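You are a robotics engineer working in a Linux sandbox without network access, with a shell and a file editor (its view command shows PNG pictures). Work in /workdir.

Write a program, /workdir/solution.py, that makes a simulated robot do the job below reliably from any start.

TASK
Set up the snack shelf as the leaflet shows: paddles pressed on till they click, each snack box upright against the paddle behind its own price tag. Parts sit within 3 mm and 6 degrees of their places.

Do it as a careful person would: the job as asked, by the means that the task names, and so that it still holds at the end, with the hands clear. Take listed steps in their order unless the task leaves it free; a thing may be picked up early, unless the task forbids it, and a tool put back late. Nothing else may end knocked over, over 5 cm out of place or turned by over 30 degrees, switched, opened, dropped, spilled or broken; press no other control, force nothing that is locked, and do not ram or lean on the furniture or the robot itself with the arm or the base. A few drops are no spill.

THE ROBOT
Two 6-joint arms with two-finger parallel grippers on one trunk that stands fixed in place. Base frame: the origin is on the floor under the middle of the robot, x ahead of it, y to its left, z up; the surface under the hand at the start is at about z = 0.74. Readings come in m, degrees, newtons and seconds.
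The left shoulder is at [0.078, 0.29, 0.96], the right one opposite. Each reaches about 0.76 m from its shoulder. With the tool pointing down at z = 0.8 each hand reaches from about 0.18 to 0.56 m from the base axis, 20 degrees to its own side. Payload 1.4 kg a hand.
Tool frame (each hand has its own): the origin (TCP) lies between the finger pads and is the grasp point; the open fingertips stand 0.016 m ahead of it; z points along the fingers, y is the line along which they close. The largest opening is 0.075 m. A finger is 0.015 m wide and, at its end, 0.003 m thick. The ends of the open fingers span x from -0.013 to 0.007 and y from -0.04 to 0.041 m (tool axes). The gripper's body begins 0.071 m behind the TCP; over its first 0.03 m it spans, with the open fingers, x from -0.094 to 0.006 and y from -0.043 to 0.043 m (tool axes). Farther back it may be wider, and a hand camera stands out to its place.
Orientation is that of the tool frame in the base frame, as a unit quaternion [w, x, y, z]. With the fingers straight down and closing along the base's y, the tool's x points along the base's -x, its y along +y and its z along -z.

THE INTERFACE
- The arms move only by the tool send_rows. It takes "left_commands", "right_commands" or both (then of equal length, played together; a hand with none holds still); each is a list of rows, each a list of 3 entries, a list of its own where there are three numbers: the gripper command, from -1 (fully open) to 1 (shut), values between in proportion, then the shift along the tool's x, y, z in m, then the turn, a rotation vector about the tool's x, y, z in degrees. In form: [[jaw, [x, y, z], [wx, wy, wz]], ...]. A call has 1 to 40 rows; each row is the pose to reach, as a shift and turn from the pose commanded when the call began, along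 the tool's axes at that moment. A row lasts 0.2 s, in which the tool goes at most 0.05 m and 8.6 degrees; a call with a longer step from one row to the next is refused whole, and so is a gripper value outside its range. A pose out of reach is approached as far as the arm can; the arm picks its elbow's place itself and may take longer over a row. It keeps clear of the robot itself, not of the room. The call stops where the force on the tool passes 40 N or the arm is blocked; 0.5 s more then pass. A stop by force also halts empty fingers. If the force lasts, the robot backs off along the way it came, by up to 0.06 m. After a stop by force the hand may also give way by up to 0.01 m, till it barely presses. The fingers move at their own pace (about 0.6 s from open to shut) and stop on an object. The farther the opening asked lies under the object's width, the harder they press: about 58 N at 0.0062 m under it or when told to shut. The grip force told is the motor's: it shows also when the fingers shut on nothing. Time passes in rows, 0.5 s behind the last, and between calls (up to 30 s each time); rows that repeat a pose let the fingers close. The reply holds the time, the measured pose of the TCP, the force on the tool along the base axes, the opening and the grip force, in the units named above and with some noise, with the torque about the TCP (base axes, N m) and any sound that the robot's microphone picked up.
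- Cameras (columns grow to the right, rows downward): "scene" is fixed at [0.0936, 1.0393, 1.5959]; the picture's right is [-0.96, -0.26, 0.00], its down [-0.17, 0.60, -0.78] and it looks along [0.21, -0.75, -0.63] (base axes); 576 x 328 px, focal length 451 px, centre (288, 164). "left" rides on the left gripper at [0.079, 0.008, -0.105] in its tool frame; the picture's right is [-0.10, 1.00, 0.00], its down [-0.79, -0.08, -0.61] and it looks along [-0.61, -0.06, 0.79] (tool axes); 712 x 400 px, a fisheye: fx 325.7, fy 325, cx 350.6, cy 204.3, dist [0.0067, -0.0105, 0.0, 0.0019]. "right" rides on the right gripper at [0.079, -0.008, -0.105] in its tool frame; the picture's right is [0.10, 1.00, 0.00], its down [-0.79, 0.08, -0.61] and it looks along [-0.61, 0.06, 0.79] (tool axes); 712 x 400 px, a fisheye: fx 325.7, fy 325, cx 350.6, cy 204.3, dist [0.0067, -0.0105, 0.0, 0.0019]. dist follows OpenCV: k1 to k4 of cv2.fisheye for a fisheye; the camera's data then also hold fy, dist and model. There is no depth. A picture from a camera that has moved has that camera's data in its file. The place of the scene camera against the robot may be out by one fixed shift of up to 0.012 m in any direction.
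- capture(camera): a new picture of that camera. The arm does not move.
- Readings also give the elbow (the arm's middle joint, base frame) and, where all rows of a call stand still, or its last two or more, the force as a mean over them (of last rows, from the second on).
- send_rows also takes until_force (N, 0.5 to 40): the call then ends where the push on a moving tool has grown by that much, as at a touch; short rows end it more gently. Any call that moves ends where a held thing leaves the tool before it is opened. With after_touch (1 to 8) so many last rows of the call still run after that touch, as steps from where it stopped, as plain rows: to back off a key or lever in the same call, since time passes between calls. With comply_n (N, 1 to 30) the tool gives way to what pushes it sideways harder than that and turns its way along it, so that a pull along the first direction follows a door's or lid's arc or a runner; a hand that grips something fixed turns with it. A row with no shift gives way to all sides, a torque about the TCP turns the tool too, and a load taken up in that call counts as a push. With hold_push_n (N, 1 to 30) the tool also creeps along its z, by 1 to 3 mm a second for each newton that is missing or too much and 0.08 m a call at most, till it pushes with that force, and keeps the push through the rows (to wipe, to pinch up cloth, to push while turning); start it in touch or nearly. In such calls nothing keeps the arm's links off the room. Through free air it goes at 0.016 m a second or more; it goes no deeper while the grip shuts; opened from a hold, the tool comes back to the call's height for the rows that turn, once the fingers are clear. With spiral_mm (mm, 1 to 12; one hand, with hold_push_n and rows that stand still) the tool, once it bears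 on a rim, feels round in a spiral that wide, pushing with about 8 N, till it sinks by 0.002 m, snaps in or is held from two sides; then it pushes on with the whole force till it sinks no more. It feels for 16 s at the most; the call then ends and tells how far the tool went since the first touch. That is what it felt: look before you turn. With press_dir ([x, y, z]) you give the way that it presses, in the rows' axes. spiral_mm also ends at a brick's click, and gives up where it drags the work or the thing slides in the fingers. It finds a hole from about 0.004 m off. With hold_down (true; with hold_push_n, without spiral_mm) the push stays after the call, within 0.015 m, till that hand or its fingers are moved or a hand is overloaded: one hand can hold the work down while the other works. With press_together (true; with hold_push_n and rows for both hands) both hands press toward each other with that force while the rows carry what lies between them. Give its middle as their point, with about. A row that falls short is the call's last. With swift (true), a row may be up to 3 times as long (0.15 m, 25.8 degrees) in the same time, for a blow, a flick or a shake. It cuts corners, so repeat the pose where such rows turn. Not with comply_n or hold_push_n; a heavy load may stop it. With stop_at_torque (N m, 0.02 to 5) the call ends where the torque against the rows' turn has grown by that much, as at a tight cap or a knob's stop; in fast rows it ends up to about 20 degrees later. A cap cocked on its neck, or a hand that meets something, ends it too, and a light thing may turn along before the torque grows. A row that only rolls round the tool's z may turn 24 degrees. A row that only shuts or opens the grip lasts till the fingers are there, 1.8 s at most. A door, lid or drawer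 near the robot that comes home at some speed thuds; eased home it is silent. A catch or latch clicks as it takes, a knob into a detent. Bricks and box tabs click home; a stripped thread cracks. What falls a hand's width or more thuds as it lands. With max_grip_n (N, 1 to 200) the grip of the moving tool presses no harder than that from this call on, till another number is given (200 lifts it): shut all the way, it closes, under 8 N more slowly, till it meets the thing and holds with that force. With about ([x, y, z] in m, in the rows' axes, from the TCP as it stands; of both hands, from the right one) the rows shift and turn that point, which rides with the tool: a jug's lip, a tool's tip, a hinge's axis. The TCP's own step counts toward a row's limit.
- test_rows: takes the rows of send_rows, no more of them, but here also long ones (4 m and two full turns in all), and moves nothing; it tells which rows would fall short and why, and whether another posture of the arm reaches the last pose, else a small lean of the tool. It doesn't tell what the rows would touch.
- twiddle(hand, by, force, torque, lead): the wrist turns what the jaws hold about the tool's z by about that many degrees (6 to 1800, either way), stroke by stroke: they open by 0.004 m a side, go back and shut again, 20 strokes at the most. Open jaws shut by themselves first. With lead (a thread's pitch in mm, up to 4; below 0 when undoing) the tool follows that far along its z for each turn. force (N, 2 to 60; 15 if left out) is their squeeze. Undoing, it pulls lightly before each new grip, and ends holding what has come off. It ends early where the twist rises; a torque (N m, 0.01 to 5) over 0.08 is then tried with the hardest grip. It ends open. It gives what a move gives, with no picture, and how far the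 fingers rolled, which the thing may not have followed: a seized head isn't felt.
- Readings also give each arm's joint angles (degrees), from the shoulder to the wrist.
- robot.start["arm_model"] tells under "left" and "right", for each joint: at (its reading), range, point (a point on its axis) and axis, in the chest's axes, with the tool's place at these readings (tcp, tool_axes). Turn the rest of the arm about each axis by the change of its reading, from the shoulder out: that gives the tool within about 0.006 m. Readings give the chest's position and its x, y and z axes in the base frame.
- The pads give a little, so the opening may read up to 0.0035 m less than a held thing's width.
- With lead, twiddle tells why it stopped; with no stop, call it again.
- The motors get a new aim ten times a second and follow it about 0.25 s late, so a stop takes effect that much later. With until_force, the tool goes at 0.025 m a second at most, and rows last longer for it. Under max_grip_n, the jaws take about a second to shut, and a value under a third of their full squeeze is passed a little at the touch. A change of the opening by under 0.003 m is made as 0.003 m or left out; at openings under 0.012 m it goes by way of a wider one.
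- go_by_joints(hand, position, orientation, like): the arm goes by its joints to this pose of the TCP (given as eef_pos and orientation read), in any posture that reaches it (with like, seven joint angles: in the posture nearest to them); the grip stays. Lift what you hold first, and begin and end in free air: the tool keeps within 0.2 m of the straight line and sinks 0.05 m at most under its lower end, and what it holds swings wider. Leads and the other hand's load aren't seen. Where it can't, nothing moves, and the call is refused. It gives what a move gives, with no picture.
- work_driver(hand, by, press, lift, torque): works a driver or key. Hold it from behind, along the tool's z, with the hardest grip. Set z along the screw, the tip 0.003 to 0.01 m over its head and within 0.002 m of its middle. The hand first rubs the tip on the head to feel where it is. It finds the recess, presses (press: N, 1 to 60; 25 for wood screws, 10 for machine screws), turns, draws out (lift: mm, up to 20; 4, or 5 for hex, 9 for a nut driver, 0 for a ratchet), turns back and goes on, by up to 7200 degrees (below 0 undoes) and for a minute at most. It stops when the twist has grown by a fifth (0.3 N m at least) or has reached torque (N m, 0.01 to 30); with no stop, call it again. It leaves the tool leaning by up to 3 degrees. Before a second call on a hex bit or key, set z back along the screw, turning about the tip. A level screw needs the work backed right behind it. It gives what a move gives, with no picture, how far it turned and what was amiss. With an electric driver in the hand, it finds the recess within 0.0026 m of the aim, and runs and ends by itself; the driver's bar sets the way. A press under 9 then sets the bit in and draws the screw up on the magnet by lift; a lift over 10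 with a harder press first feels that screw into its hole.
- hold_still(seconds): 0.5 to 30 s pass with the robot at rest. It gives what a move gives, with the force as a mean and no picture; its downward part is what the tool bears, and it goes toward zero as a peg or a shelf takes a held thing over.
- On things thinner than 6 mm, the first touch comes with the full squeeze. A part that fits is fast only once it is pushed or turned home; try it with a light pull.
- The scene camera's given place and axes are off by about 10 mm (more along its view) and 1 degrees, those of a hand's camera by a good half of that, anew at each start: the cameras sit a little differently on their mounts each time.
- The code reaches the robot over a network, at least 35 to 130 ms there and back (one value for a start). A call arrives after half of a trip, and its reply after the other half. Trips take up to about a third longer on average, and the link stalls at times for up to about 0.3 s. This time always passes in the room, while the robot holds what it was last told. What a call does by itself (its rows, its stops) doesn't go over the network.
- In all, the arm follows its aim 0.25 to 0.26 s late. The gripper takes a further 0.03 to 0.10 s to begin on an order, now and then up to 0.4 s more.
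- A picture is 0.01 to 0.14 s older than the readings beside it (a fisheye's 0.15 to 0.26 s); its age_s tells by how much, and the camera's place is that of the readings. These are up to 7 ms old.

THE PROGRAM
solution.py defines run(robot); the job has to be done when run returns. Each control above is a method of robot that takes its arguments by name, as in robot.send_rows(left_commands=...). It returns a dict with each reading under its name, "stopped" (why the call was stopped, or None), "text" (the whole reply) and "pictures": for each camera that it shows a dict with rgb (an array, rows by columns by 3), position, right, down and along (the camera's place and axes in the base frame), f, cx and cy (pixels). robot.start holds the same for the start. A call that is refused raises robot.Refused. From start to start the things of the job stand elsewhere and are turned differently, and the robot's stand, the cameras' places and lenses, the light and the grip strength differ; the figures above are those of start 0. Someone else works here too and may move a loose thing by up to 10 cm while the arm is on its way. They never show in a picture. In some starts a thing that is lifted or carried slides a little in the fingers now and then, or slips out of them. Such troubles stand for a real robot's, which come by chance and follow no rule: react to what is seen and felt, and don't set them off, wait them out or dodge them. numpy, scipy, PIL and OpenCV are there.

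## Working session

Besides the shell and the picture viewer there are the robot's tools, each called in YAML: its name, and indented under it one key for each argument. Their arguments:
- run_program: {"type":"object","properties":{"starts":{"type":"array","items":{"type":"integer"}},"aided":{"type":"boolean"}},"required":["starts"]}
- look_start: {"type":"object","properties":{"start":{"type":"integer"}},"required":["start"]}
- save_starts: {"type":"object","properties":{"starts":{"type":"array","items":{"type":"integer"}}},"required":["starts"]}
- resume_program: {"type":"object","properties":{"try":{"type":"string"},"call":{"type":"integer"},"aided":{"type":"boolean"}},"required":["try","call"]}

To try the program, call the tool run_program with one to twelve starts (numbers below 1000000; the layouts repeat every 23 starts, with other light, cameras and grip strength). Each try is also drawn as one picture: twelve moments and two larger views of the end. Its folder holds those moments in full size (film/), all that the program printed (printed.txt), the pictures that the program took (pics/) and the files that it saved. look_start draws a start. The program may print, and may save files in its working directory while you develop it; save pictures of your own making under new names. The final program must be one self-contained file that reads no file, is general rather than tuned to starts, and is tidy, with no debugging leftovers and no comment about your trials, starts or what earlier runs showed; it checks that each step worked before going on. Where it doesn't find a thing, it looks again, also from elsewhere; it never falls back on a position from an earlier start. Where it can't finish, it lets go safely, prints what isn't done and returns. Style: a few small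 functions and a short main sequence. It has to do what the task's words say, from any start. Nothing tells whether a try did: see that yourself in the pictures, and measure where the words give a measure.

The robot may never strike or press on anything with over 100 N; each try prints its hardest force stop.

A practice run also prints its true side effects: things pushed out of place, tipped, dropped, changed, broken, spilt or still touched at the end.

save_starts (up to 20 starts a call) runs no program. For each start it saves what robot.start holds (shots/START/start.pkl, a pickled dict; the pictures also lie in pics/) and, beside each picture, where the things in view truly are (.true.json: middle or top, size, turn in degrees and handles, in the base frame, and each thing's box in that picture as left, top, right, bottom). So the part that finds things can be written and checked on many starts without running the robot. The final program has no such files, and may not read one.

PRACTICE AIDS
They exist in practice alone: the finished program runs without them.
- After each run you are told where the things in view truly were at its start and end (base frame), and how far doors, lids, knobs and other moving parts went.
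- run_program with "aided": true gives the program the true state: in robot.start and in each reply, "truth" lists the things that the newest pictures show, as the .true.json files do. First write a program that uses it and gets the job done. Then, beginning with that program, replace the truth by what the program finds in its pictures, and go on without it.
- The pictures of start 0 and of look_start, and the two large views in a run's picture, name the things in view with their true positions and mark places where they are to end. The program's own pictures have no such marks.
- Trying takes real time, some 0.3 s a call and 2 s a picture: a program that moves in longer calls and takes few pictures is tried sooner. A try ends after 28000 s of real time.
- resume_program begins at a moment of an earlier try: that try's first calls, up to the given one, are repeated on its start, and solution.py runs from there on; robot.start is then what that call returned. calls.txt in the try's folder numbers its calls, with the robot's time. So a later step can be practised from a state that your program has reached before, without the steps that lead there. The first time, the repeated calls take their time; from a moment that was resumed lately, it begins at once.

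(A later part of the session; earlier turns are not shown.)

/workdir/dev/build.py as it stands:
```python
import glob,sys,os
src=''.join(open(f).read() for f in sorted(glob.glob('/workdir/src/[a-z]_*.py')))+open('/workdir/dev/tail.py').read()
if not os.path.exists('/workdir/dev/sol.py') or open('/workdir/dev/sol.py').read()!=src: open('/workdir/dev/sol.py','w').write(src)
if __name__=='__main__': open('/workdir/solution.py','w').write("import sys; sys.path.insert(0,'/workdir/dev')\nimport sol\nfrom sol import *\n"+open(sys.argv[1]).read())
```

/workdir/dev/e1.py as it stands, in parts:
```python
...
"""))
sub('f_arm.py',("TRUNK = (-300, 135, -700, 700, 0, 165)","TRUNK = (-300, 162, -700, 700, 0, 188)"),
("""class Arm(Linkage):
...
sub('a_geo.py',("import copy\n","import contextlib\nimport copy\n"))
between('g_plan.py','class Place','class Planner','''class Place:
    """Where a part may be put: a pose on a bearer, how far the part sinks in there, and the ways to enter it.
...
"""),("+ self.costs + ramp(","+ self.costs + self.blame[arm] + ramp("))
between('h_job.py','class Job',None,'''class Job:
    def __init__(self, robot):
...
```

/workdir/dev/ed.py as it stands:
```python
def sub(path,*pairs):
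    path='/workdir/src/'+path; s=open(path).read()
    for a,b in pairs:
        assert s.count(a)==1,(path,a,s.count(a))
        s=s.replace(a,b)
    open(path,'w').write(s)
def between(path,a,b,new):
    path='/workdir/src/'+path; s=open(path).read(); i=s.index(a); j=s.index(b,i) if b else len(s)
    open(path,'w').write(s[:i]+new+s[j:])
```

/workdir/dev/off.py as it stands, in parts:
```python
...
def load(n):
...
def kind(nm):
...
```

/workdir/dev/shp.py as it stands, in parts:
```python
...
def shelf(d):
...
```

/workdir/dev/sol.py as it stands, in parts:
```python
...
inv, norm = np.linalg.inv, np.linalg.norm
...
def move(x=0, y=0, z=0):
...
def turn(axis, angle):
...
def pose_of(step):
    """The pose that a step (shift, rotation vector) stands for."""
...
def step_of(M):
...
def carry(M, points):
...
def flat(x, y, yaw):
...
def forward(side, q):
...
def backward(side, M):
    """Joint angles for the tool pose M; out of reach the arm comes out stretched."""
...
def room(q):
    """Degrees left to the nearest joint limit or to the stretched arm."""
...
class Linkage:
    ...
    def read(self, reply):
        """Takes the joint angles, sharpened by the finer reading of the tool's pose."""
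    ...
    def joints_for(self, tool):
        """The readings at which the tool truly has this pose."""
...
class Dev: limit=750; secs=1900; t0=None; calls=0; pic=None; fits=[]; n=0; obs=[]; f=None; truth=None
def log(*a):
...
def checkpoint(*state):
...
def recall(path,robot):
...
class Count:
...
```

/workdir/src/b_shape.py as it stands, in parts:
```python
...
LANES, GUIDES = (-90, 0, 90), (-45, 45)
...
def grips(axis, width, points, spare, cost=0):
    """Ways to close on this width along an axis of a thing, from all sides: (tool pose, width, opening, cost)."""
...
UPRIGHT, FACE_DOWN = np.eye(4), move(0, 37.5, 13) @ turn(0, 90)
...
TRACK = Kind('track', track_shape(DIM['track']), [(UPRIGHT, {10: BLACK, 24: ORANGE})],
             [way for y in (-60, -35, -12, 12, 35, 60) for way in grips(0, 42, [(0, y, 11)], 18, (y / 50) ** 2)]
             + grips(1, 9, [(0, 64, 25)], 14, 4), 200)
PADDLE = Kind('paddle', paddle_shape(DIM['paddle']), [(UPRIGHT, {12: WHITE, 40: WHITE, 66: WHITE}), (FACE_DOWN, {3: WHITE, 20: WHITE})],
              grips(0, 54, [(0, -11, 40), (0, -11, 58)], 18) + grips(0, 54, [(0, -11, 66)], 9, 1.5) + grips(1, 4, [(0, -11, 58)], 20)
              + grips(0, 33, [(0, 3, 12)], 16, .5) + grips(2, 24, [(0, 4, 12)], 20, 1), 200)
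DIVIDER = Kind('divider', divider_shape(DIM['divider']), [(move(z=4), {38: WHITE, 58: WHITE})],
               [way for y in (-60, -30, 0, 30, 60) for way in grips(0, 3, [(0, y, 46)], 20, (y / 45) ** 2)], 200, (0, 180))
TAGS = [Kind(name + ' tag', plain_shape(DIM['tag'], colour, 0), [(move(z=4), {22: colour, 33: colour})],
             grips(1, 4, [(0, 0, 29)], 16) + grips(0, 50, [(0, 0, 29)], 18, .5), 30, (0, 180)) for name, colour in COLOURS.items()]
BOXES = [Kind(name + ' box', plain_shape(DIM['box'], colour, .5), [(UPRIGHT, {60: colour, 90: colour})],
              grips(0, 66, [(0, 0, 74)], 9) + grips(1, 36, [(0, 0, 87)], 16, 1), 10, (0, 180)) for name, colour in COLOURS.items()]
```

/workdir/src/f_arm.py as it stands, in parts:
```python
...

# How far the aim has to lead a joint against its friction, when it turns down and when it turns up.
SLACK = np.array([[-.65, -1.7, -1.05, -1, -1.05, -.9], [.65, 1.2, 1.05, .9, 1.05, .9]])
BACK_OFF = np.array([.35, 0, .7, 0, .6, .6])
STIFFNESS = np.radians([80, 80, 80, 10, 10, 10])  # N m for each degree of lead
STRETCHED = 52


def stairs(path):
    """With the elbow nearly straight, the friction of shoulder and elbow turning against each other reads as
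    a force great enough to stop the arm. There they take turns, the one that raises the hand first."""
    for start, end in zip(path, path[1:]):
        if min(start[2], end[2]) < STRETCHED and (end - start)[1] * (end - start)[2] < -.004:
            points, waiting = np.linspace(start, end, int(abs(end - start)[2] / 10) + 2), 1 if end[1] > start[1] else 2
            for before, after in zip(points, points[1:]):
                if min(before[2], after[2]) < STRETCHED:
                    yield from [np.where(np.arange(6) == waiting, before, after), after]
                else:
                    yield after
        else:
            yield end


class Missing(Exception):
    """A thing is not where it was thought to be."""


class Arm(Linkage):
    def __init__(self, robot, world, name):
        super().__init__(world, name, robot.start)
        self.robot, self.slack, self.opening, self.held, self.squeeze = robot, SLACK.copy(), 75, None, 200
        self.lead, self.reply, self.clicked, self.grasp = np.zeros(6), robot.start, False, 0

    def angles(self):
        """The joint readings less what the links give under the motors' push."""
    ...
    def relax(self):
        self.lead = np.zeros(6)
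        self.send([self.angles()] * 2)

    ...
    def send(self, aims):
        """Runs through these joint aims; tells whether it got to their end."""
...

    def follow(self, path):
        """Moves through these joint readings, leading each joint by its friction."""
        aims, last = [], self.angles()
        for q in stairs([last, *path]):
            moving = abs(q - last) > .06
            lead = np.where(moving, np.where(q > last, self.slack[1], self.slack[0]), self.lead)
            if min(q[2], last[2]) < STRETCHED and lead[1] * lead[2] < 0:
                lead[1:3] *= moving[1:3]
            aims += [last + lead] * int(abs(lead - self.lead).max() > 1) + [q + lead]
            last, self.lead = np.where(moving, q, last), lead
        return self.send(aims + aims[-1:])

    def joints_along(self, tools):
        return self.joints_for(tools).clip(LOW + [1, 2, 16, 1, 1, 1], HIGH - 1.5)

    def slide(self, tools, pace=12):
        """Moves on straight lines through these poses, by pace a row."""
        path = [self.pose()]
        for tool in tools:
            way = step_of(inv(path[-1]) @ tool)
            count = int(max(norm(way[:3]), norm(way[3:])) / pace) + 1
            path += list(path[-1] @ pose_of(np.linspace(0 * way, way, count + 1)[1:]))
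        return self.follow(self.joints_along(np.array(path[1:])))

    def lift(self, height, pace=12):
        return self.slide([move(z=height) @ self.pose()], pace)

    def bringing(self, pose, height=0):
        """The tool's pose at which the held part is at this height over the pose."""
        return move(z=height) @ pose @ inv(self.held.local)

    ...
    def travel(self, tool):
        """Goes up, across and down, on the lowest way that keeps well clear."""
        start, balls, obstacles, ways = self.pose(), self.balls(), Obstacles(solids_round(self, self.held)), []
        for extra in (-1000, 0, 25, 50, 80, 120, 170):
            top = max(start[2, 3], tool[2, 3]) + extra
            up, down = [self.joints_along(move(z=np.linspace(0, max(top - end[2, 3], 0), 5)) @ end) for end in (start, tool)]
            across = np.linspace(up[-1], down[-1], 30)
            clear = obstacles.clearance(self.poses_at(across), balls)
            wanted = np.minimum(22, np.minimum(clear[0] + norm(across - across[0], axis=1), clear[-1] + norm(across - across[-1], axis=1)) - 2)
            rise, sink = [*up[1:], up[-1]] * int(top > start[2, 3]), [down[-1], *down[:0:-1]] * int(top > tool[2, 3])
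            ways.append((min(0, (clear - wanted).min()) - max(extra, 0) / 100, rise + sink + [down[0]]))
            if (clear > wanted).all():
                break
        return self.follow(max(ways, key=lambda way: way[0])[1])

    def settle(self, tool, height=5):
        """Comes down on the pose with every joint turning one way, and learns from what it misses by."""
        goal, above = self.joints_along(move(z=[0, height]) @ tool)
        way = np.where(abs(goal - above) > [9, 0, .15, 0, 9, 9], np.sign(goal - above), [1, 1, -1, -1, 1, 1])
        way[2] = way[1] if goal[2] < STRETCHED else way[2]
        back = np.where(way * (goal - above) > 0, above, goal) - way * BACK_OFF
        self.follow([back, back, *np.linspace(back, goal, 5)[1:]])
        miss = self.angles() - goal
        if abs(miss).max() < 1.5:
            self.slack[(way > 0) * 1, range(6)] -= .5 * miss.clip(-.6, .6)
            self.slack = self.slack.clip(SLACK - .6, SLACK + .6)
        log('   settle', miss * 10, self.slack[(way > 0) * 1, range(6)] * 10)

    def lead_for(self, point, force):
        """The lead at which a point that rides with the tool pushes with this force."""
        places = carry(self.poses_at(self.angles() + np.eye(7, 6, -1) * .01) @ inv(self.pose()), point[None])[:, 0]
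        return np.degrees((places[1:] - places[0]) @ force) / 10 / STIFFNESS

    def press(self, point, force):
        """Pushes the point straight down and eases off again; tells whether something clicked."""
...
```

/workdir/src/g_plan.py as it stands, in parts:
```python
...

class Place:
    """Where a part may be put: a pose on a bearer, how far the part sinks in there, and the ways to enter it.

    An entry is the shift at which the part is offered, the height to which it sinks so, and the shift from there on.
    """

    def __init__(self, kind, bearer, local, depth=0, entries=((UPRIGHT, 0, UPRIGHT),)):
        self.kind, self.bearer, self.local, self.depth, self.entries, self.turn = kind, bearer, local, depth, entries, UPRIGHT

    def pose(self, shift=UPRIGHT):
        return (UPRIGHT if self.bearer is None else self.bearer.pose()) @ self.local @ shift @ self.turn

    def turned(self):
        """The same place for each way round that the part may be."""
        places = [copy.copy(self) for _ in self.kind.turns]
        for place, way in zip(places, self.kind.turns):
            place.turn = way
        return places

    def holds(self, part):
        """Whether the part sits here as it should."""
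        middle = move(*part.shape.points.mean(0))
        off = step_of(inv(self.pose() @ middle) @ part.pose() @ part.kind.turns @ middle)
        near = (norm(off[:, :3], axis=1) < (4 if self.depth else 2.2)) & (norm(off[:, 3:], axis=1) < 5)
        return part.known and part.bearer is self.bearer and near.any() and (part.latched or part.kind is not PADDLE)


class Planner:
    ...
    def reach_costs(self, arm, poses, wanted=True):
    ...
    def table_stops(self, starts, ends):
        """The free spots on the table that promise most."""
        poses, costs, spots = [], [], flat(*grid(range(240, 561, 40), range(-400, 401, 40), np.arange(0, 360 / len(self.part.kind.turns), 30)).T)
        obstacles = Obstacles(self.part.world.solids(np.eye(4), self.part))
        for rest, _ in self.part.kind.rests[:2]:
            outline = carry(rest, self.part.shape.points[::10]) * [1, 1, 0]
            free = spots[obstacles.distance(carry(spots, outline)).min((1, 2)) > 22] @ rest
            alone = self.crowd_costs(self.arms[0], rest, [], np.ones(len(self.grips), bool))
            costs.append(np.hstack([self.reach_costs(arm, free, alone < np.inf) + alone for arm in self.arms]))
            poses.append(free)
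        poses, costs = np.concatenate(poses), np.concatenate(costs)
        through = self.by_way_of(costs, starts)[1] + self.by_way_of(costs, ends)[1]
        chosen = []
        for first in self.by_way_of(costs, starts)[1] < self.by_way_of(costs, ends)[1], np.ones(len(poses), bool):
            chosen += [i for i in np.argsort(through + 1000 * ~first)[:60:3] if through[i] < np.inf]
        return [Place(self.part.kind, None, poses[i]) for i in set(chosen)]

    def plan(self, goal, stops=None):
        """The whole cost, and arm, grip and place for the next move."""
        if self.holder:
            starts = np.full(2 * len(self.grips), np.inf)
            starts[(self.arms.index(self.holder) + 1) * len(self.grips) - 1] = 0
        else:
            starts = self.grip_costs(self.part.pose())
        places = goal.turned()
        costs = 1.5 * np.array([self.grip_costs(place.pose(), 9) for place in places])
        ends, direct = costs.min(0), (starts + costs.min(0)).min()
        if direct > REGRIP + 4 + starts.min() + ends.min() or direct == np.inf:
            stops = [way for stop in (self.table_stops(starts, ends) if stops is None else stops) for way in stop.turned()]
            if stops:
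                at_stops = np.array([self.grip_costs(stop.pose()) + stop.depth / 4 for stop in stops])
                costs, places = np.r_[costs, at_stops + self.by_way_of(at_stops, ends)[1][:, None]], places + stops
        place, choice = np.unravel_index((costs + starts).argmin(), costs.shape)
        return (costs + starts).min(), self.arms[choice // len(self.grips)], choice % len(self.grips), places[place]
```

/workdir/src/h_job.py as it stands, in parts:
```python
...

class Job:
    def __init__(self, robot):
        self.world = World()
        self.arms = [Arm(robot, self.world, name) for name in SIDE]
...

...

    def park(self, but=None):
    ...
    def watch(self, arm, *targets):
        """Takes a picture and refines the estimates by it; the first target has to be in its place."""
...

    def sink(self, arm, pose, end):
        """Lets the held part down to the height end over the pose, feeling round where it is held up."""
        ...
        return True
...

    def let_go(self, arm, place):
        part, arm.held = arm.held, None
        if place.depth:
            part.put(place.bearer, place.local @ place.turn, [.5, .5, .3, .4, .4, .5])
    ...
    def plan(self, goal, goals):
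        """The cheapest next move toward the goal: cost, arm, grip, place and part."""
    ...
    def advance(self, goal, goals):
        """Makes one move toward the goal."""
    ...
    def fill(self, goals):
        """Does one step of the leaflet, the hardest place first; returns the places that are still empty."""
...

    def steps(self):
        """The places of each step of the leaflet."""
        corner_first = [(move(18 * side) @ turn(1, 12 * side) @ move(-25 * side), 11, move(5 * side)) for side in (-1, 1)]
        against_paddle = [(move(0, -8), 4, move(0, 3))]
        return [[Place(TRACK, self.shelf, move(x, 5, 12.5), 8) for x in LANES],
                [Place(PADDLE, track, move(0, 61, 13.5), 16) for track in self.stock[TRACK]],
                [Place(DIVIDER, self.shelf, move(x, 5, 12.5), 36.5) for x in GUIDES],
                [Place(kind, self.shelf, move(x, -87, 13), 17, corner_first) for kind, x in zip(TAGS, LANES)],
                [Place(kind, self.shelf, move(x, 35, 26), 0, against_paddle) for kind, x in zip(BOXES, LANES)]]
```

resume_program:
  try: "021_start1"
  call: 207

```text
start 1: the program ran to its end; ended at 486 s after 69 calls; force stops 0; side effects: snack divider1 is still touched; picture: runs/023_start1/film.png
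truly, at the start (base frame, m): spare snack shelf middle [0.52, 0.057, 0.775], turned -89.0 degrees; lane divider middle [0.485, -0.143, 0.775], turned -76.0 degrees; lane divider middle [0.495, -0.186, 0.775], turned -76.0 degrees; pusher track middle [0.312, 0.31, 0.755], turned 159.0 degrees; yellow price tag middle [0.401, -0.265, 0.761], turned -74.0 degrees; yellow oat bites box middle [0.447, 0.505, 0.787], turned -98.0 degrees; pusher track middle [0.54, 0.285, 0.755], turned -105.0 degrees; red price tag middle [0.332, -0.285, 0.761], turned -74.0 degrees; red raisins box middle [0.554, 0.52, 0.787], turned 153.0 degrees; pusher track middle [0.597, 0.404, 0.755], turned -104.0 degrees; green price tag middle [0.366, -0.275, 0.761], turned -74.0 degrees; green apple chips box middle [0.331, -0.382, 0.787], turned -155.0 degrees; pusher paddle middle [0.67, -0.322, 0.777], turned -59.0 degrees; pusher paddle middle [0.467, -0.309, 0.777], turned -102.0 degrees; pusher paddle middle [0.533, -0.304, 0.777], turned -85.0 degrees; tag block middle [0.366, -0.275, 0.747], turned -74.0 degrees
truly, at the end (base frame, m): spare snack shelf middle [0.52, 0.057, 0.775], turned -89.0 degrees; lane divider middle [0.516, 0.008, 0.82], turned -90.0 degrees; lane divider middle [0.496, -0.186, 0.775], turned -76.0 degrees; pusher track middle [0.524, 0.147, 0.767], turned -90.0 degrees; yellow price tag middle [0.401, -0.265, 0.761], turned -74.0 degrees; yellow oat bites box middle [0.447, 0.505, 0.787], turned -98.0 degrees; pusher track middle [0.526, -0.033, 0.767], turned -89.0 degrees; red price tag middle [0.332, -0.285, 0.761], turned -74.0 degrees; red raisins box middle [0.554, 0.52, 0.787], turned 153.0 degrees; pusher track middle [0.525, 0.056, 0.767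], turned -90.0 degrees; green price tag middle [0.366, -0.275, 0.761], turned -74.0 degrees; green apple chips box middle [0.331, -0.382, 0.787], turned -155.0 degrees; pusher paddle middle [0.585, 0.147, 0.804], turned -90.0 degrees; pusher paddle middle [0.586, 0.056, 0.804], turned -89.0 degrees; pusher paddle middle [0.587, -0.033, 0.804], turned -89.0 degrees; divider rack middle [0.49, -0.164, 0.75], turned 14.0 degrees
```

```bash
cd /workdir; ./lg 023 0 999 "CHECKP|settle|fit track|fit paddle" | cut -c1-120
```

```text
[209] fit shelf 0.89 n142 s1.0
[209] fit divider 1.00 n62 s0.5
[211] fit shelf 0.87 n134 s1.4
[211] fit divider 0.98 n61 s0.2
[212] ABOVE 0 [-0.8 -5.9 43.8 0. 0.1 0.3] 43.837910349391 [1.4 0.4 3.1]
[213] a [-0. -4.5 29.3 0.1 -0.2 -0.1] 29.43315277803726 [0.1 1. 2.9]
[214] b [-0.8 -5.6 17.3 -0.3 0.2 -0.3] 17.007021509900266 [0.9 1.7 5.8]
[215] fit shelf 0.90 n204 s1.0
[215] fit divider 1.00 n55 s0.7
[215] seen [-0.3 -5. 17.2 -0.3 0.3 -0.1] 16.8986060619595 [0.9 1.7 5.8]
[218] fit shelf 0.92 n135 s0.8
[218] fit divider 1.00 n61 s0.3
[219] ABOVE 1.5 [ 2.1 -4.6 42.5 -0.3 0. 0.1] 42.2311346938885 [0.4 0.4 1.9]
[220] a [ 1.4 -5.2 28.5 -0.1 0.1 0.3] 28.38763131245254 [1.4 0.1 3.2]
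[221] b [-0.2 -4.8 17.7 0.1 0.4 0.2] 17.818800884592573 [ 0.6 -1.1 5. ]
[222] fit shelf 0.90 n203 s1.1
[222] fit divider 1.00 n54 s0.2
[222] seen [ 0.1 -4.4 17.7 0.1 0.3 0. ] 17.926286664364046 [ 0.6 -1.1 5. ]
[225] fit shelf 0.88 n139 s0.5
[225] fit divider 0.98 n61 s0.2
[226] ABOVE -1.5 [-0.9 -4.8 43.1 -0.1 0.1 -0. ] 43.030595919124025 [ 0.9 -0.4 3.4]
[227] a [-0.8 -4.3 29.2 0.4 -0.4 -0.4] 29.82534483956787 [ 0.7 -0.4 3.9]
[228] b [ 0.1 -4.3 17.7 0.1 -0.1 -0. ] 17.89283242276762 [-1.9 0.1 5.5]
[229] fit shelf 0.90 n205 s0.7
[229] fit divider 1.00 n54 s0.3
[229] seen [ 0.2 -4.6 17.4 -0. -0.1 0.2] 17.35301553259906 [-1.9 0.1 5.5]
[232] fit shelf 0.91 n138 s1.0
[232] fit divider 0.98 n62 s0.1
[233] ABOVE 3 [ 2.7 -7.8 38.1 -0.3 -0.3 0. ] 37.844533446798906 [-0.1 -0.8 2.3]
[234] a [ 1.2 -6.9 37.2 -0.1 -0.2 0.3] 37.05455893631338 [-3.8 0.5 6.5]
[235] fit shelf 0.93 n153 s1.2
[235] fit divider 1.00 n62 s0.5
[235] seen [ 2.2 -7.1 37.1 -0.2 -0.3 0.5] 36.90909624796521 [-3.8 0.5 6.5]
[238] fit shelf 0.89 n153 s0.8
[238] fit divider 1.00 n62 s0.3
[239] ABOVE -3 [-3. -4.1 44.8 0.2 0.2 -0.3] 45.11014589342799 [1.2 0.5 3.6]
[240] a [-5.4 -5.3 29.4 -0.2 0.3 0.6] 29.174155602035583 [ 0.1 -0.2 2.7]
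[241] b [-6.4 -4.6 21.6 0.2 0.4 0.4] 21.947027005607453 [-2.6 -3.3 5.7]
[242] fit shelf 0.90 n207 s1.0
[242] fit divider 1.00 n62 s0.7
[242] seen [-6.1 -3.9 21.9 0.3 0.4 0.5] 22.376122021897146 [-2.6 -3.3 5.7]
[245] fit shelf 0.95 n151 s0.7
[245] fit divider 1.00 n62 s0.2
[246] ABOVE 0.7 [ 0.7 -3.4 43.4 -0.2 0.1 -0. ] 43.26062575160494 [2. 1.1 2.4]
[247] a [-1.1 -4.8 30.4 0.3 0.1 -0.2] 30.879951068110117 [ 0.6 -0.1 2.9]
[248] b [ 0.2 -5.4 17.1 -0.1 0.1 0.1] 17.000469942972295 [-2.4 -0.1 5. ]
[249] fit shelf 0.90 n208 s0.6
[249] fit divider 1.00 n55 s0.4
[249] seen [ 0.2 -5.7 17.2 -0.3 0.1 0.3] 16.877952067282642 [-2.4 -0.1 5. ]
[252] fit shelf 0.88 n136 s0.7
[252] fit divider 0.98 n62 s0.2
[253] ABOVE -0.7 [-0.7 -3.5 43.7 0.3 0. -0.1] 44.121694032202804 [ 1.8 -0.7 3.4]
[254] a [-6.4 -6.1 28.9 -0. 0.6 0.3] 28.949149439894548 [0.5 0.1 3.4]
[255] b [-7.3 -4.2 22.2 0.3 0.8 0.6] 22.720555167061768 [-1.5 1.7 6. ]
[256] fit shelf 0.90 n206 s0.9
[256] fit divider 1.00 n61 s0.2
[256] seen [-6. -3.8 22. 0.3 0.6 0.7] 22.492895994779673 [-1.5 1.7 6. ]
[259] fit shelf 0.96 n152 s0.3
[259] fit divider 1.00 n61 s0.2
[260] ABOVE 2.2 [ 2.6 -6.8 40. -0.3 -0.2 -0.2] 39.73070901165664 [1. 0.5 1.5]
[261] a [ 2. -4. 32.1 -0.3 0.1 0.5] 31.728486182060283 [-0.4 0.2 3.5]
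[262] b [ 0.1 -3.6 18.4 0.4 0.4 0. ] 18.959953533224976 [ 0.9 -0.3 5. ]
[263] fit shelf 0.90 n193 s0.7
[263] fit divider 1.00 n55 s0.3
[263] seen [ 0.7 -3.3 18.1 0.3 0.3 -0. ] 18.57506163752204 [ 0.9 -0.3 5. ]
[266] fit shelf 0.92 n151 s0.7
[266] fit divider 1.00 n62 s0.3
[267] ABOVE -2.2 [-0.6 -4.3 42. 0.1 -0.1 0.1] 42.20509634517721 [1.4 0.1 1.6]
[268] a [-3.6 -1.7 35.8 1.1 0.5 -0.1] 37.47001313610648 [ 0.2 -0.7 3.7]
[269] fit shelf 0.93 n161 s0.5
[269] fit divider 1.00 n61 s0.3
[269] seen [-3.5 -2. 35.7 1. 0.4 -0.2] 37.25658482993708 [ 0.2 -0.7 3.7]
[272] fit shelf 0.93 n151 s0.8
[272] fit divider 0.98 n62 s0.1
[273] ABOVE 0 [ 0.3 -6.3 39.4 -0.3 -0.2 -0. ] 39.106749559474125 [0.6 0.8 1.5]
[274] a [ 1.9 -0.8 36.6 0.8 0.2 -0.1] 37.824002650274295 [-0.2 -0.2 3.2]
[275] fit shelf 0.92 n139 s0.7
[275] fit divider 0.98 n62 s0.1
[275] seen [ 1.3 -1. 37.1 0.8 0.2 0. ] 38.260533828572626 [-0.2 -0.2 3.2]
```

```bash
cd /workdir/dev; cat > k5.py <<'EOF'
from off import *
import sys
def calls(run):
    f=open(glob.glob(f'/workdir/runs/{run}*/calls.pkl')[0],'rb'); out=[]
    try:
        while 1: out.append(pickle.load(f))
    except EOFError: return out
import glob
if __name__=='__main__':
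    class R: start=None; Refused=Exception
    job,=recall('/workdir/runs/021_start1/c0207.pkl',R()); arm=job.arms[1]; M=forward(-1,arm.aim)
    np.set_printoptions(precision=2,linewidth=200)
    for n,name,r,k in calls('023'):
        if name!='send_rows': continue
        rows=k['right_commands']; A=[backward(-1,M@pose_of(np.r_[np.array(x[1])*1000,x[2]])) for x in rows]; M=forward(-1,A[-1]); q0=arm.q; arm.read(r)
        print(n,len(rows),'dq',arm.q-q0,'lead',A[-1]-arm.q)
    print(arm.q, arm.slack)
EOF
OMP_NUM_THREADS=1 python3 k5.py; cd ..;  ./lg 023 245 275 "CHECKP|fit" | cut -c1-120
```

```text
208 17 dq [ 18.95  16.88 -46.22  36.69  21.13  24.93] lead [-0.26  1.16  0.87 -1.59  1.08  0.63]
210 9 dq [-0.72  2.14  3.11 -6.41 -0.03 -0.32] lead [ 0.49  1.48  0.71 -1.07  1.28  0.93]
212 9 dq [ 0.25  0.12  0.19 -0.09  0.29  0.13] lead [ 0.37  1.54  0.5  -0.87  1.23  0.91]
213 9 dq [-0.39  1.66  0.58 -2.04  0.41  0.16] lead [-0.52  1.38  0.95 -1.32  0.9   0.82]
214 9 dq [-0.03  1.14  0.74 -1.65 -0.68  0.39] lead [-0.49  1.85  1.24 -2.3  -0.86  0.44]
216 9 dq [ 0.6  -2.48 -1.53  4.67  0.8  -0.78] lead [ 0.25 -1.99 -1.33  0.95  0.98 -0.55]
217 9 dq [-0.31 -0.12  0.12 -0.88 -0.21  0.5 ] lead [ 0.41  1.34  0.65 -0.88  1.1   0.81]
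219 9 dq [-0.08  0.   -0.16  0.24 -0.39 -0.2 ] lead [ 0.52  1.27  0.85 -1.14  1.41  0.94]
220 7 dq [ 0.08  1.1   1.55 -2.83  0.    0.01] lead [ 0.52  1.49  0.6  -0.99  1.57  1.01]
221 8 dq [ 0.08  1.16  0.75 -2.09  0.07  0.19] lead [ 0.44  1.95  0.88 -1.54  1.5   0.82]
223 8 dq [ 0.17 -2.13 -2.05  5.48  0.31 -0.7 ] lead [ 0.26 -2.26 -1.04  0.71  1.07 -0.54]
224 9 dq [ 0.06  0.08 -0.7  -0.4  -0.01  0.83] lead [ 0.46  1.42  0.65 -0.95  1.25  0.89]
226 9 dq [-0.09  0.   -0.    0.01 -0.07 -0.05] lead [ 0.53  1.44  0.63 -0.99  1.37  0.88]
227 8 dq [ 0.21  1.42  1.05 -2.47  0.82  0.11] lead [ 0.36  1.42  0.73 -1.09  0.62  0.77]
228 10 dq [-0.62  0.92  1.09 -2.12 -1.03 -0.68] lead [-0.38  2.11  0.68 -1.61 -0.96 -0.56]
230 8 dq [ 0.68 -2.15 -2.03  5.5   0.69  1.09] lead [ 0.34 -2.1  -1.27  0.59  1.17  0.54]
231 9 dq [-0.44 -0.57  0.89 -1.3  -0.12 -0.77] lead [ 0.37  1.23  0.77 -1.33  1.03  0.95]
233 9 dq [ 0.06  0.01  0.74 -0.79 -0.26 -0.03] lead [ 0.25  1.05  0.26 -0.88  1.05  0.77]
234 7 dq [-0.35  0.29 -0.02 -0.53 -0.43 -0.6 ] lead [-0.67  2.02  1.21 -2.77 -0.95 -0.67]
236 4 dq [-0.05 -0.19 -0.47  1.64 -0.08  0.7 ] lead [-0.57 -2.25 -1.22  0.77 -0.8   0.8 ]
237 9 dq [ 0.63  0.42 -2.3   0.39  0.6   0.43] lead [ 0.48  1.4   0.95 -1.17  1.28  0.86]
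239 9 dq [ 0.08  0.    0.48 -0.12  0.2  -0.03] lead [ 0.44  1.43  0.81 -1.19  1.1   0.67]
240 10 dq [ 0.03  1.37  1.19 -2.6  -1.   -0.71] lead [ 0.4   1.49  0.87 -1.2  -0.34 -0.56]
241 11 dq [ 0.09  0.81  0.7  -1.8   0.6   0.43] lead [ 0.31  2.28  1.21 -2.03  1.44  0.85]
243 8 dq [-0.59 -2.   -1.48  4.61  0.19  0.3 ] lead [-0.28 -2.03 -1.37  1.33  1.26  0.72]
244 9 dq [ 0.17 -0.42  1.27 -1.22 -0.29 -0.49] lead [ 0.46  1.22  0.19 -0.72  1.36  0.92]
246 9 dq [-0.11 -0.01 -1.    0.62 -0.01  0.08] lead [ 0.57  1.06  1.03 -1.29  1.47  0.86]
247 8 dq [ 0.34  1.05  1.52 -2.71  0.61  0.31] lead [ 0.32  1.28  0.99 -1.34  0.99  0.55]
248 10 dq [-0.58  1.13  1.07 -2.09 -0.91 -0.6 ] lead [-0.47  1.77  0.94 -1.88 -0.73 -0.76]
250 8 dq [-0.18 -2.49 -1.59  4.51  0.63  0.38] lead [-0.26 -1.91 -1.38  1.24  1.46  0.89]
251 9 dq [ 0.78  0.06 -0.87  0.1   0.28  0.21] lead [ 0.45  1.41  0.92 -1.26  1.26  0.79]
253 9 dq [-0.1   0.17  0.26 -0.53 -0.11 -0.38] lead [ 0.5   1.3   0.81 -0.9   1.2   0.89]
254 9 dq [ 0.28  1.48  0.81 -2.19 -0.79  0.38] lead [ 0.22  1.2   1.17 -1.11 -0.59  0.55]
255 10 dq [-0.44  0.72  0.7  -1.99  0.2  -0.62] lead [-0.67  2.1   1.5  -1.75  1.72 -0.75]
257 8 dq [-0.26 -2.09 -1.29  4.69  0.31  0.5 ] lead [-0.3  -2.1  -1.32  1.28  1.43  0.86]
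258 9 dq [ 0.25 -0.09  0.79 -0.81 -0.09 -0.29] lead [ 0.52  0.87  0.56 -0.93  1.38  0.91]
260 9 dq [ 0.04 -0.31  0.09 -0.    0.39  0.1 ] lead [ 0.41  0.88  0.54 -1.07  1.16  0.64]
261 8 dq [-0.62  0.95  0.39 -1.8  -1.01 -0.9 ] lead [-0.32  1.22  1.25 -1.87 -0.4  -0.41]
262 13 dq [ 0.57  1.29  1.42 -3.17  0.83  0.71] lead [ 0.4   1.56  0.84 -1.35  1.25  0.69]
264 8 dq [ 0.26 -2.43 -1.67  5.48  0.18 -0.29] lead [ 0.21 -2.08 -1.22  0.79  1.07 -0.82]
265 9 dq [ 0.15  0.47 -1.83  0.19  0.21  0.57] lead [ 0.46  1.08  1.08 -1.24  1.11  0.77]
267 9 dq [-0.1  -0.02  1.01 -0.79  0.01 -0.19] lead [ 0.55  1.11  0.42 -0.64  1.19  1.02]
268 7 dq [ 0.16  0.65  0.99 -2.62  0.36  0.22] lead [ 0.46  1.88  0.38 -0.32  0.83  0.94]
270 5 dq [-0.56 -0.44 -1.4   3.61 -0.88  0.18] lead [-0.36 -2.16 -1.02  0.86 -0.76  0.66]
271 9 dq [ 0.32 -0.1   0.49 -0.61  0.21 -0.38] lead [ 0.48  0.69  0.76 -1.27  1.31  0.86]
273 9 dq [ 0.02 -0.1   0.21 -0.38  0.12  0.07] lead [ 0.44  0.56  0.61 -1.05  1.2   0.8 ]
274 7 dq [-0.65  0.16  1.17 -2.62  0.1  -0.69] lead [-0.25  1.63  0.56 -0.98  1.1  -0.45]
276 4 dq [ 0.68 -0.39 -0.7   3.2   0.19  0.71] lead [ 0.33 -2.02 -1.62  0.99  1.02  0.84]
[ 40.73  45.29  80.68  18.79 119.    29.81] [[-0.65 -1.7  -0.72 -1.05 -1.05 -0.9 ]
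 [ 0.54  1.12  0.92  0.9   1.09  0.81]]
[246] settle [-1.8 2.3 -5.9 3.8 -2.6 -0.2] [ 7.2 12.1 8.2 -12. 15.9 10.3]
[246] ABOVE 0.7 [ 0.7 -3.4 43.4 -0.2 0.1 -0. ] 43.26062575160494 [2. 1.1 2.4]
[247] a [-1.1 -4.8 30.4 0.3 0.1 -0.2] 30.879951068110117 [ 0.6 -0.1 2.9]
[248] b [ 0.2 -5.4 17.1 -0.1 0.1 0.1] 17.000469942972295 [-2.4 -0.1 5. ]
[249] seen [ 0.2 -5.7 17.2 -0.3 0.1 0.3] 16.877952067282642 [-2.4 -0.1 5. ]
[251] settle [ 0.8 -2.4 -1.7 1.7 1.2 0.8] [ 6.8 13.4 9.1 -12.9 15.3 9.9]
[253] settle [-0.2 -0.1 0.3 -3.1 1.4 -0.7] [ 6.9 13.4 8.9 -11.3 14.6 10.2]
[253] ABOVE -0.7 [-0.7 -3.5 43.7 0.3 0. -0.1] 44.121694032202804 [ 1.8 -0.7 3.4]
[254] a [-6.4 -6.1 28.9 -0. 0.6 0.3] 28.949149439894548 [0.5 0.1 3.4]
[255] b [-7.3 -4.2 22.2 0.3 0.8 0.6] 22.720555167061768 [-1.5 1.7 6. ]
[256] seen [-6. -3.8 22. 0.3 0.6 0.7] 22.492895994779673 [-1.5 1.7 6. ]
[258] settle [-0.4 4.4 2.8 -1.2 -1.3 -0.5] [ 7.1 11.2 7.5 -10.7 15.2 10.5]
[260] settle [1.4 2.1 1.6 0.9 1.9 3. ] [ 6.4 10.2 6.7 -11.2 14.2 9. ]
[260] ABOVE 2.2 [ 2.6 -6.8 40. -0.3 -0.2 -0.2] 39.73070901165664 [1. 0.5 1.5]
[261] a [ 2. -4. 32.1 -0.3 0.1 0.5] 31.728486182060283 [-0.4 0.2 3.5]
[262] b [ 0.1 -3.6 18.4 0.4 0.4 0. ] 18.959953533224976 [ 0.9 -0.3 5. ]
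[263] seen [ 0.7 -3.3 18.1 0.3 0.3 -0. ] 18.57506163752204 [ 0.9 -0.3 5. ]
[265] settle [ 0.1 -1. -5. 2.3 1.5 -0.1] [ 6.4 10.6 9.2 -12.3 13.5 9. ]
[267] settle [-1.3 -0.8 4.6 -5.3 -0.1 -2.9] [ 7. 11. 6.9 -9.6 13.5 10.5]
[267] ABOVE -2.2 [-0.6 -4.3 42. 0.1 -0.1 0.1] 42.20509634517721 [1.4 0.1 1.6]
[268] a [-3.6 -1.7 35.8 1.1 0.5 -0.1] 37.47001313610648 [ 0.2 -0.7 3.7]
[269] seen [-3.5 -2. 35.7 1. 0.4 -0.2] 37.25658482993708 [ 0.2 -0.7 3.7]
[271] settle [ 0.3 3.9 -1.4 4.1 -1.5 0.4] [ 6.9 9.1 7.6 -11.7 14.3 10.3]
[273] settle [ 0.8 3.3 1. -0.3 0.6 1. ] [ 6.5 7.5 7.1 -11.6 14. 9.8]
[273] ABOVE 0 [ 0.3 -6.3 39.4 -0.3 -0.2 -0. ] 39.106749559474125 [0.6 0.8 1.5]
[274] a [ 1.9 -0.8 36.6 0.8 0.2 -0.1] 37.824002650274295 [-0.2 -0.2 3.2]
[275] seen [ 1.3 -1. 37.1 0.8 0.2 0. ] 38.260533828572626 [-0.2 -0.2 3.2]
```

```bash
cd /workdir/dev
cat > /tmp/e.py <<'EOF'
from ed import *
between('f_arm.py','# How far the aim has','class Missing(','''# How far the aim has to lead a joint against its friction, when it turns down and when it turns up.
SLACK = np.array([[-.6, -2.1, -1.25, -1.1, -1, -.85], [.6, 1.35, .9, 1.05, 1.05, .85]])
PLAY = np.array([.22, .3, .35, .35, .4, .5])  # turning a joint back by less than this does more harm than good
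RUN_UP = np.array([.6, .8, .9, .9, .9, .9])
STIFFNESS = np.radians([80, 80, 80, 10, 10, 10])  # N m for each degree of lead
STRETCHED = 52


def drives(start, way, path):
    """The steps of a path: from where, to where, and the way that each joint is driven.

    With the elbow nearly straight, the friction of shoulder and elbow turning against each other reads as a force
    great enough to stop the arm. There the two take turns, the one that raises the hand first.
    """
    for end in path:
        way = np.where(abs(end - start) > PLAY, np.sign(end - start), way)
        end = np.where(way * (end - start) > 0, end, start)
        if min(start[2], end[2]) > STRETCHED or way[1] * way[2] >= 0:
            yield start, end, way
        else:
            raising, lowering = np.eye(6, dtype=bool)[[1, 2] if way[1] < 0 else [2, 1]]
            if (end == start)[lowering]:
                yield start, end, way * ~lowering
            else:
                if (end != start)[raising]:
                    yield start, np.where(lowering, start, end), way * ~lowering
                    start = np.where(lowering, start, end)
                yield start, end, way * ~raising
        start = end


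''')
between('f_arm.py','    def follow(self','    def joints_along','''    def follow(self, path, free=False):
        """Moves through these joint readings, leading each joint by its friction; in free air it learns that anew."""
        aims, run = [], np.zeros(6)
        for start, end, way in drives(self.angles(), self.way, path):
            lead = np.where(way > 0, self.slack[1], self.slack[0]) * abs(way)
            aims += [start + lead] * int((way != self.way).any()) + [end + lead]
            run, self.way = run * (way == self.way) + abs(end - start), way
        done, miss = self.send(aims + aims[-1:]), self.angles() - end
        if done and free and abs(miss).max() < 1.5:
            share = np.where(self.way == [[-1], [1]], .45, .3) * (run > .8 * RUN_UP)
            self.slack = (self.slack - share * miss.clip(-.7, .7)).clip(SLACK - .9, SLACK + .9)
        log('   moved', miss * 10, self.way)
        return done

''')
between('f_arm.py','    def slide(self','    def bringing','''    def slide(self, tools, pace=12):
        """Moves on straight lines through these poses, by pace a row."""
        path = [self.pose()]
        for tool in tools:
            way = step_of(inv(path[-1]) @ tool)
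            count = int(max(norm(way[:3]), norm(way[3:])) / pace) + 1
            path += list(path[-1] @ pose_of(np.linspace(0 * way, way, count + 1)[1:]))
        return self.follow(self.joints_along(np.array(path[1:])))

    def lift(self, height, pace=12):
        return self.slide([move(z=height) @ self.pose()], pace)

''')
between('f_arm.py','    def settle(self','    def lead_for','''    def settle(self, tool):
        """Comes down on the pose with every joint turning the way it will go on turning."""
        goal, above = self.joints_along(move(z=[0, 9]) @ tool)
        way = np.where(abs(goal - above) > .2, np.sign(goal - above), 1)
        back = goal - way * np.maximum(way * (goal - above), RUN_UP)
        first = np.where(way * (self.angles() - back) > 0, np.minimum(way * back, way * self.angles() - PLAY - .05) * way, back)
        self.follow([first, first, *np.linspace(first, goal, 4)[1:]], free=True)

''')
sub('f_arm.py',('self.lead, self.reply, self.clicked, self.grasp = np.zeros(6)','self.way, self.reply, self.clicked, self.grasp = np.zeros(6)'),
 ('''        self.lead = np.zeros(6)
        self.send([self.angles()] * 2)''','''        self.way = np.zeros(6)
        self.send([self.angles()] * 2)'''),
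 ('''                self.lead = np.zeros(6)
                self.resume''','''                self.way = np.zeros(6)
                self.resume'''),
 ('''        self.lead = np.zeros(6)
        self.send(self.angles() + np.outer''','''        self.way = np.zeros(6)
        self.send(self.angles() + np.outer'''),
 ('''            ways.append((min(0, (clear - wanted).min()) - max(extra, 0) / 100, rise + sink + [down[0]]))''',
  '''            between = list(np.linspace(up[-1], down[-1], int(abs(down[-1] - up[-1])[2] / 10) + 2)[1:-1])
            ways.append((min(0, (clear - wanted).min()) - max(extra, 0) / 100, rise + between + sink + [down[0]]))'''),
 ('return self.follow(max(ways, key=lambda way: way[0])[1])','return self.follow(max(ways, key=lambda way: way[0])[1], free=True)'),
 ('''    def bringing(self, pose, height=0):
        """The tool's pose at which the held part is at this height over the pose."""
        return move(z=height) @ pose @ inv(self.held.local)''','''    def bringing(self, pose):
        """The tool's pose at which the held part has this pose."""
        return pose @ inv(self.held.local)'''))
between('g_plan.py','class Place:','    def holds(','''def straight_down(depth, end=-4):
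    """A way into a place: the shift to travel to, the one to take aim from, and those of each leg down."""
    return move(z=depth + 30), move(z=depth + 6), [[move(z=end)]]


class Place:
    """Where a part may be put: a spot on a bearer, whether the part is held fast there, and the ways into it."""

    def __init__(self, kind, bearer, local, ways, fast=True, turn=UPRIGHT):
        self.kind, self.bearer, self.local, self.ways, self.fast, self.turn = kind, bearer, local, ways, fast, turn

    def pose(self, shift=UPRIGHT):
        return (UPRIGHT if self.bearer is None else self.bearer.pose()) @ self.local @ shift @ self.turn

    def turned(self):
        """The same place for each way round that the part may be."""
        return [Place(self.kind, self.bearer, self.local, self.ways, self.fast, self.turn @ way) for way in self.kind.turns]

''')
sub('g_plan.py',('(4 if self.depth else 2.2)','(3.5 if self.fast else 2.2)'),('stop.depth / 4','4 * stop.fast'),
 ('''        poses, costs, spots = [], [], flat(''','''        places, costs, spots = [], [], flat('''),
 ('''.min((1, 2)) > 22] @ rest''','''.min((1, 2)) > 22]'''),
 ('self.reach_costs(arm, free, alone','self.reach_costs(arm, free @ rest, alone'),
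 ('''            poses.append(free)
        poses, costs = np.concatenate(poses), np.concatenate(costs)''','''            places += [(spot, rest) for spot in free]
        costs = np.concatenate(costs)'''),('np.ones(len(poses), bool)','np.ones(len(places), bool)'),
 ('Place(self.part.kind, None, poses[i])','Place(self.part.kind, None, places[i][0], [straight_down(0)], False, places[i][1])'))
between('h_job.py','    def sink(','    def let_go(','''    def take_aim(self, arm, place, shift):
        for _ in range(3):
            arm.settle(arm.bringing(place.pose(shift)))
            log('above', step_of(inv(place.pose(shift)) @ arm.held.pose()))
            if self.miss(arm.held, place.pose(shift))[0] < (6 if place.bearer is None else 1.6):
                break

    def sink(self, arm, place, shifts):
        """Takes the held part through these shifts of its place; tells whether it got down that far."""
        arm.slide([arm.bringing(place.pose(shift)) for shift in shifts], 2.5)
        log('sunk', step_of(inv(place.pose()) @ arm.held.pose()), np.array(self.miss(arm.held, place.pose(shifts[-1]))))
        return self.miss(arm.held, place.pose(shifts[-1]))[1] < 7.5

    def lower(self, arm, place):
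        """Brings the held part down into its place; tells whether it got there."""
        part, targets = arm.held, [] if place.bearer is None else [self.shelf, place.bearer]
        high, low, legs = max(place.ways, key=lambda way: room(arm.joints_for(arm.bringing(place.pose(way[1])))))
        self.park(arm)
        arm.travel(arm.bringing(place.pose(high)))
        self.watch(arm, *targets)
        arm.settle(arm.bringing(place.pose(low)))
        for attempt in range(5):
            dither = move(*self.random.uniform(-.5, .5, 2) * attempt)
            self.watch(arm, *targets)
            if attempt or self.miss(part, place.pose(low))[0] > (6 if place.bearer is None else 1.6):
                self.take_aim(arm, place, dither @ low)
            down = all(self.sink(arm, place, dither @ leg) for leg in legs)
            self.watch(arm, *targets)
            aside, height = self.miss(part, place.pose())
            log('  seen', step_of(inv(place.pose()) @ part.pose()), np.array([aside, height]))
            if down and aside < (12 if place.bearer is None else 3.5 if place.fast else 2):
                socket, catch = place.pose(move(0, 3))[:3, 3], place.fast and part.kind is PADDLE
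                part.latched = catch and (arm.clicked or any(arm.press(socket, force) for force in (14, 19, 24, 29, 34)))
                if part.latched or not catch:
                    return True
            arm.lift(max(low[2, 3] + 3 - height, 3), 5)
        return False

''')
sub('h_job.py',('if place.depth:','if place.fast:'))
between('h_job.py','    def steps(self)',None,'''    def steps(self):
        """The places of each step of the leaflet."""
        along_wall = [(move(0, -8, 70), move(0, -3.8, 42), [[move(0, -3.8, 27)], [move(0, -3.8, 12.5)], [move(0, 3, 15), move(0, 2, -4)]])]
        against_paddle = [(move(0, -12, 30), move(0, -6, 7), [[move(0, -4, 3), move(0, 2.5, 2), move(0, 2.5, -3)]])]
        return [[Place(TRACK, self.shelf, move(x, 5, 12.5), [straight_down(8)]) for x in LANES],
                [Place(PADDLE, track, move(0, 61, 13.5), [straight_down(16, -1)]) for track in self.stock[TRACK]],
                [Place(DIVIDER, self.shelf, move(x, 5, 12.5), along_wall) for x in GUIDES],
                [Place(kind, self.shelf, move(x, -87, 13), [corner_first(-1), corner_first(1)]) for kind, x in zip(TAGS, LANES)],
                [Place(kind, self.shelf, move(x, 35, 26), against_paddle, False) for kind, x in zip(BOXES, LANES)]]
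''')
sub('h_job.py',('''class Job:''','''def corner_first(side):
    """A tag's way into its slot: tilted so that one corner enters, along to the slot's end, upright, and down."""
    def corner_at(x, height, tilt):
        return move(x * side, 0, height) @ turn(1, tilt * side) @ move(-25 * side)

    return corner_at(19, 45, 12), corner_at(19, 22, 12), [[corner_at(19, 7, 12)],
                                                          [corner_at(28, 10, 12), corner_at(28, 10, 0), corner_at(26, -4, 0)]]


class Job:'''))
sub('b_shape.py',('grips(1, 4, [(0, 0, 29)], 16) + grips(0, 50, [(0, 0, 29)], 18, .5), 30','grips(0, 50, [(0, 0, 29)], 18) + grips(1, 4, [(0, 0, 29)], 16, 3), 20'))
EOF
PYTHONPATH=. python3 /tmp/e.py
cat > x8.py <<'EOF'
def run(robot):
    job,=recall('/workdir/runs/021_start1/c0207.pkl',Count(robot)); Dev.limit=400; Dev.secs=900
    for a in job.arms: a.way=np.zeros(6); a.slack=SLACK.copy()
    try:
        job.fill(job.steps()[2]); goals=job.steps()[3]; goal=goals[2]; checkpoint(job)
        job.advance(goal,goals); checkpoint(job)
        arm=[a for a in job.arms if a.held][0]; part=arm.held; place=job.plan(goal,goals)[3]
        def at(y,h): return arm.bringing(place.pose(move(19,y,h)@turn(1,12)@move(-25)))
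        def say(t): log(t,carry(inv(place.local)@inv(job.shelf.pose())@part.pose()@inv(place.turn),np.array([[25.,0,0]]))[0],step_of(inv(place.pose())@part.pose())[3:])
        arm.travel(at(0,45)); job.watch(arm,job.shelf)
        for y in 0,1,-1,2,-2,3,-3,.5,-.5,1.5,-1.5,0:
            arm.settle(at(y,22)); job.watch(arm,job.shelf); arm.settle(at(y,22)); say(f'ABOVE {y}')
            arm.slide([at(y,7)],2.5); say('  a')
            arm.lift(14,5)
        job.fill(goals)
    except Cut: pass
EOF
python3 build.py x8.py && OMP_NUM_THREADS=1 python3 g1.py "[1,5,15]"
```

```text
1 L42:10 L42:7 L42:5 R54/68:7 R54/45:4 R54:2 R3/45:4 R3:2 R50:7 R50:4 R50:2 R66:3 L66:3 L66:2 14s
5 L42R42:13 L42:8 L9/52R42:28 R54:1 R54:1 R54R54:9 R3:1 R3:1 R4:11 R50:3 R50:2 L66/45:5 L66:3 R66:1 33s
15 R42:7 L42:6 L42:5 R54/60:6 R33R54/68:34 L33R54:17 R3:3 R3:2 R50:6 R50:4 R50:2 R66:3 L66:3 L66:2 37s
```

```bash
cd /workdir/dev; cat > /tmp/e.py <<'EOF'
from ed import *
between('f_arm.py','    for end in path:\n        way','class Missing(','''    for end in path:
        way = np.where(abs(end - start) > PLAY, np.sign(end - start), way)
        moving = way * (end - start) > 0
        if min(start[2], end[2]) > STRETCHED or way[1] * way[2] >= 0:
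            yield start, end, way
        else:
            raising, lowering = np.eye(6, dtype=bool)[[1, 2] if way[1] < 0 else [2, 1]]
            half = np.where(lowering, start, end) if moving[raising] else start
            if moving[raising]:
                yield start, half, way * ~lowering
            if moving[lowering] or not moving[raising]:
                yield half, end, way * ~raising
        start = np.where(moving, end, start)


''')
sub('f_arm.py',('run * (way == self.way) + abs(end - start), way','run * (way == self.way) + way * (end - start), way'))
EOF
PYTHONPATH=. python3 /tmp/e.py; python3 build.py x8.py; python3 -c "import sol"
```

```text
(no output)
```

resume_program:
  try: "021_start1"
  call: 207

```text
start 1: the program ran to its end; ended at 758 s after 193 calls; force stops 0; side effects: snack divider2 is still touched; picture: runs/024_start1/film.png
truly, at the start (base frame, m): spare snack shelf middle [0.52, 0.057, 0.775], turned -89.0 degrees; lane divider middle [0.485, -0.143, 0.775], turned -76.0 degrees; lane divider middle [0.495, -0.186, 0.775], turned -76.0 degrees; pusher track middle [0.312, 0.31, 0.755], turned 159.0 degrees; yellow price tag middle [0.401, -0.265, 0.761], turned -74.0 degrees; yellow oat bites box middle [0.447, 0.505, 0.787], turned -98.0 degrees; pusher track middle [0.54, 0.285, 0.755], turned -105.0 degrees; red price tag middle [0.332, -0.285, 0.761], turned -74.0 degrees; red raisins box middle [0.554, 0.52, 0.787], turned 153.0 degrees; pusher track middle [0.597, 0.404, 0.755], turned -104.0 degrees; green price tag middle [0.366, -0.275, 0.761], turned -74.0 degrees; green apple chips box middle [0.331, -0.382, 0.787], turned -155.0 degrees; pusher paddle middle [0.67, -0.322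, 0.777], turned -59.0 degrees; pusher paddle middle [0.467, -0.309, 0.777], turned -102.0 degrees; pusher paddle middle [0.533, -0.304, 0.777], turned -85.0 degrees; tag block middle [0.366, -0.275, 0.747], turned -74.0 degrees
truly, at the end (base frame, m): spare snack shelf middle [0.52, 0.057, 0.775], turned -89.0 degrees; lane divider middle [0.525, 0.101, 0.783], turned -89.0 degrees; lane divider middle [0.526, 0.012, 0.784], turned -89.0 degrees; pusher track middle [0.524, 0.147, 0.767], turned -90.0 degrees; yellow price tag middle [0.401, -0.265, 0.761], turned -74.0 degrees; yellow oat bites box middle [0.447, 0.505, 0.787], turned -98.0 degrees; pusher track middle [0.526, -0.033, 0.767], turned -89.0 degrees; red raisins box middle [0.554, 0.52, 0.787], turned 153.0 degrees; pusher track middle [0.525, 0.056, 0.767], turned -90.0 degrees; green price tag middle [0.366, -0.275, 0.761], turned -74.0 degrees; green apple chips box middle [0.331, -0.382, 0.787], turned -155.0 degrees; pusher paddle middle [0.585, 0.147, 0.804], turned -90.0 degrees; pusher paddle middle [0.586, 0.056, 0.804], turned -89.0 degrees; pusher paddle middle [0.587, -0.032, 0.804], turned -89.0 degrees; divider rack middle [0.491, -0.165, 0.75], turned 13.0 degrees; snack shelf leaflet middle [0.763, 0.053, 0.873], turned -98.0 degrees
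```

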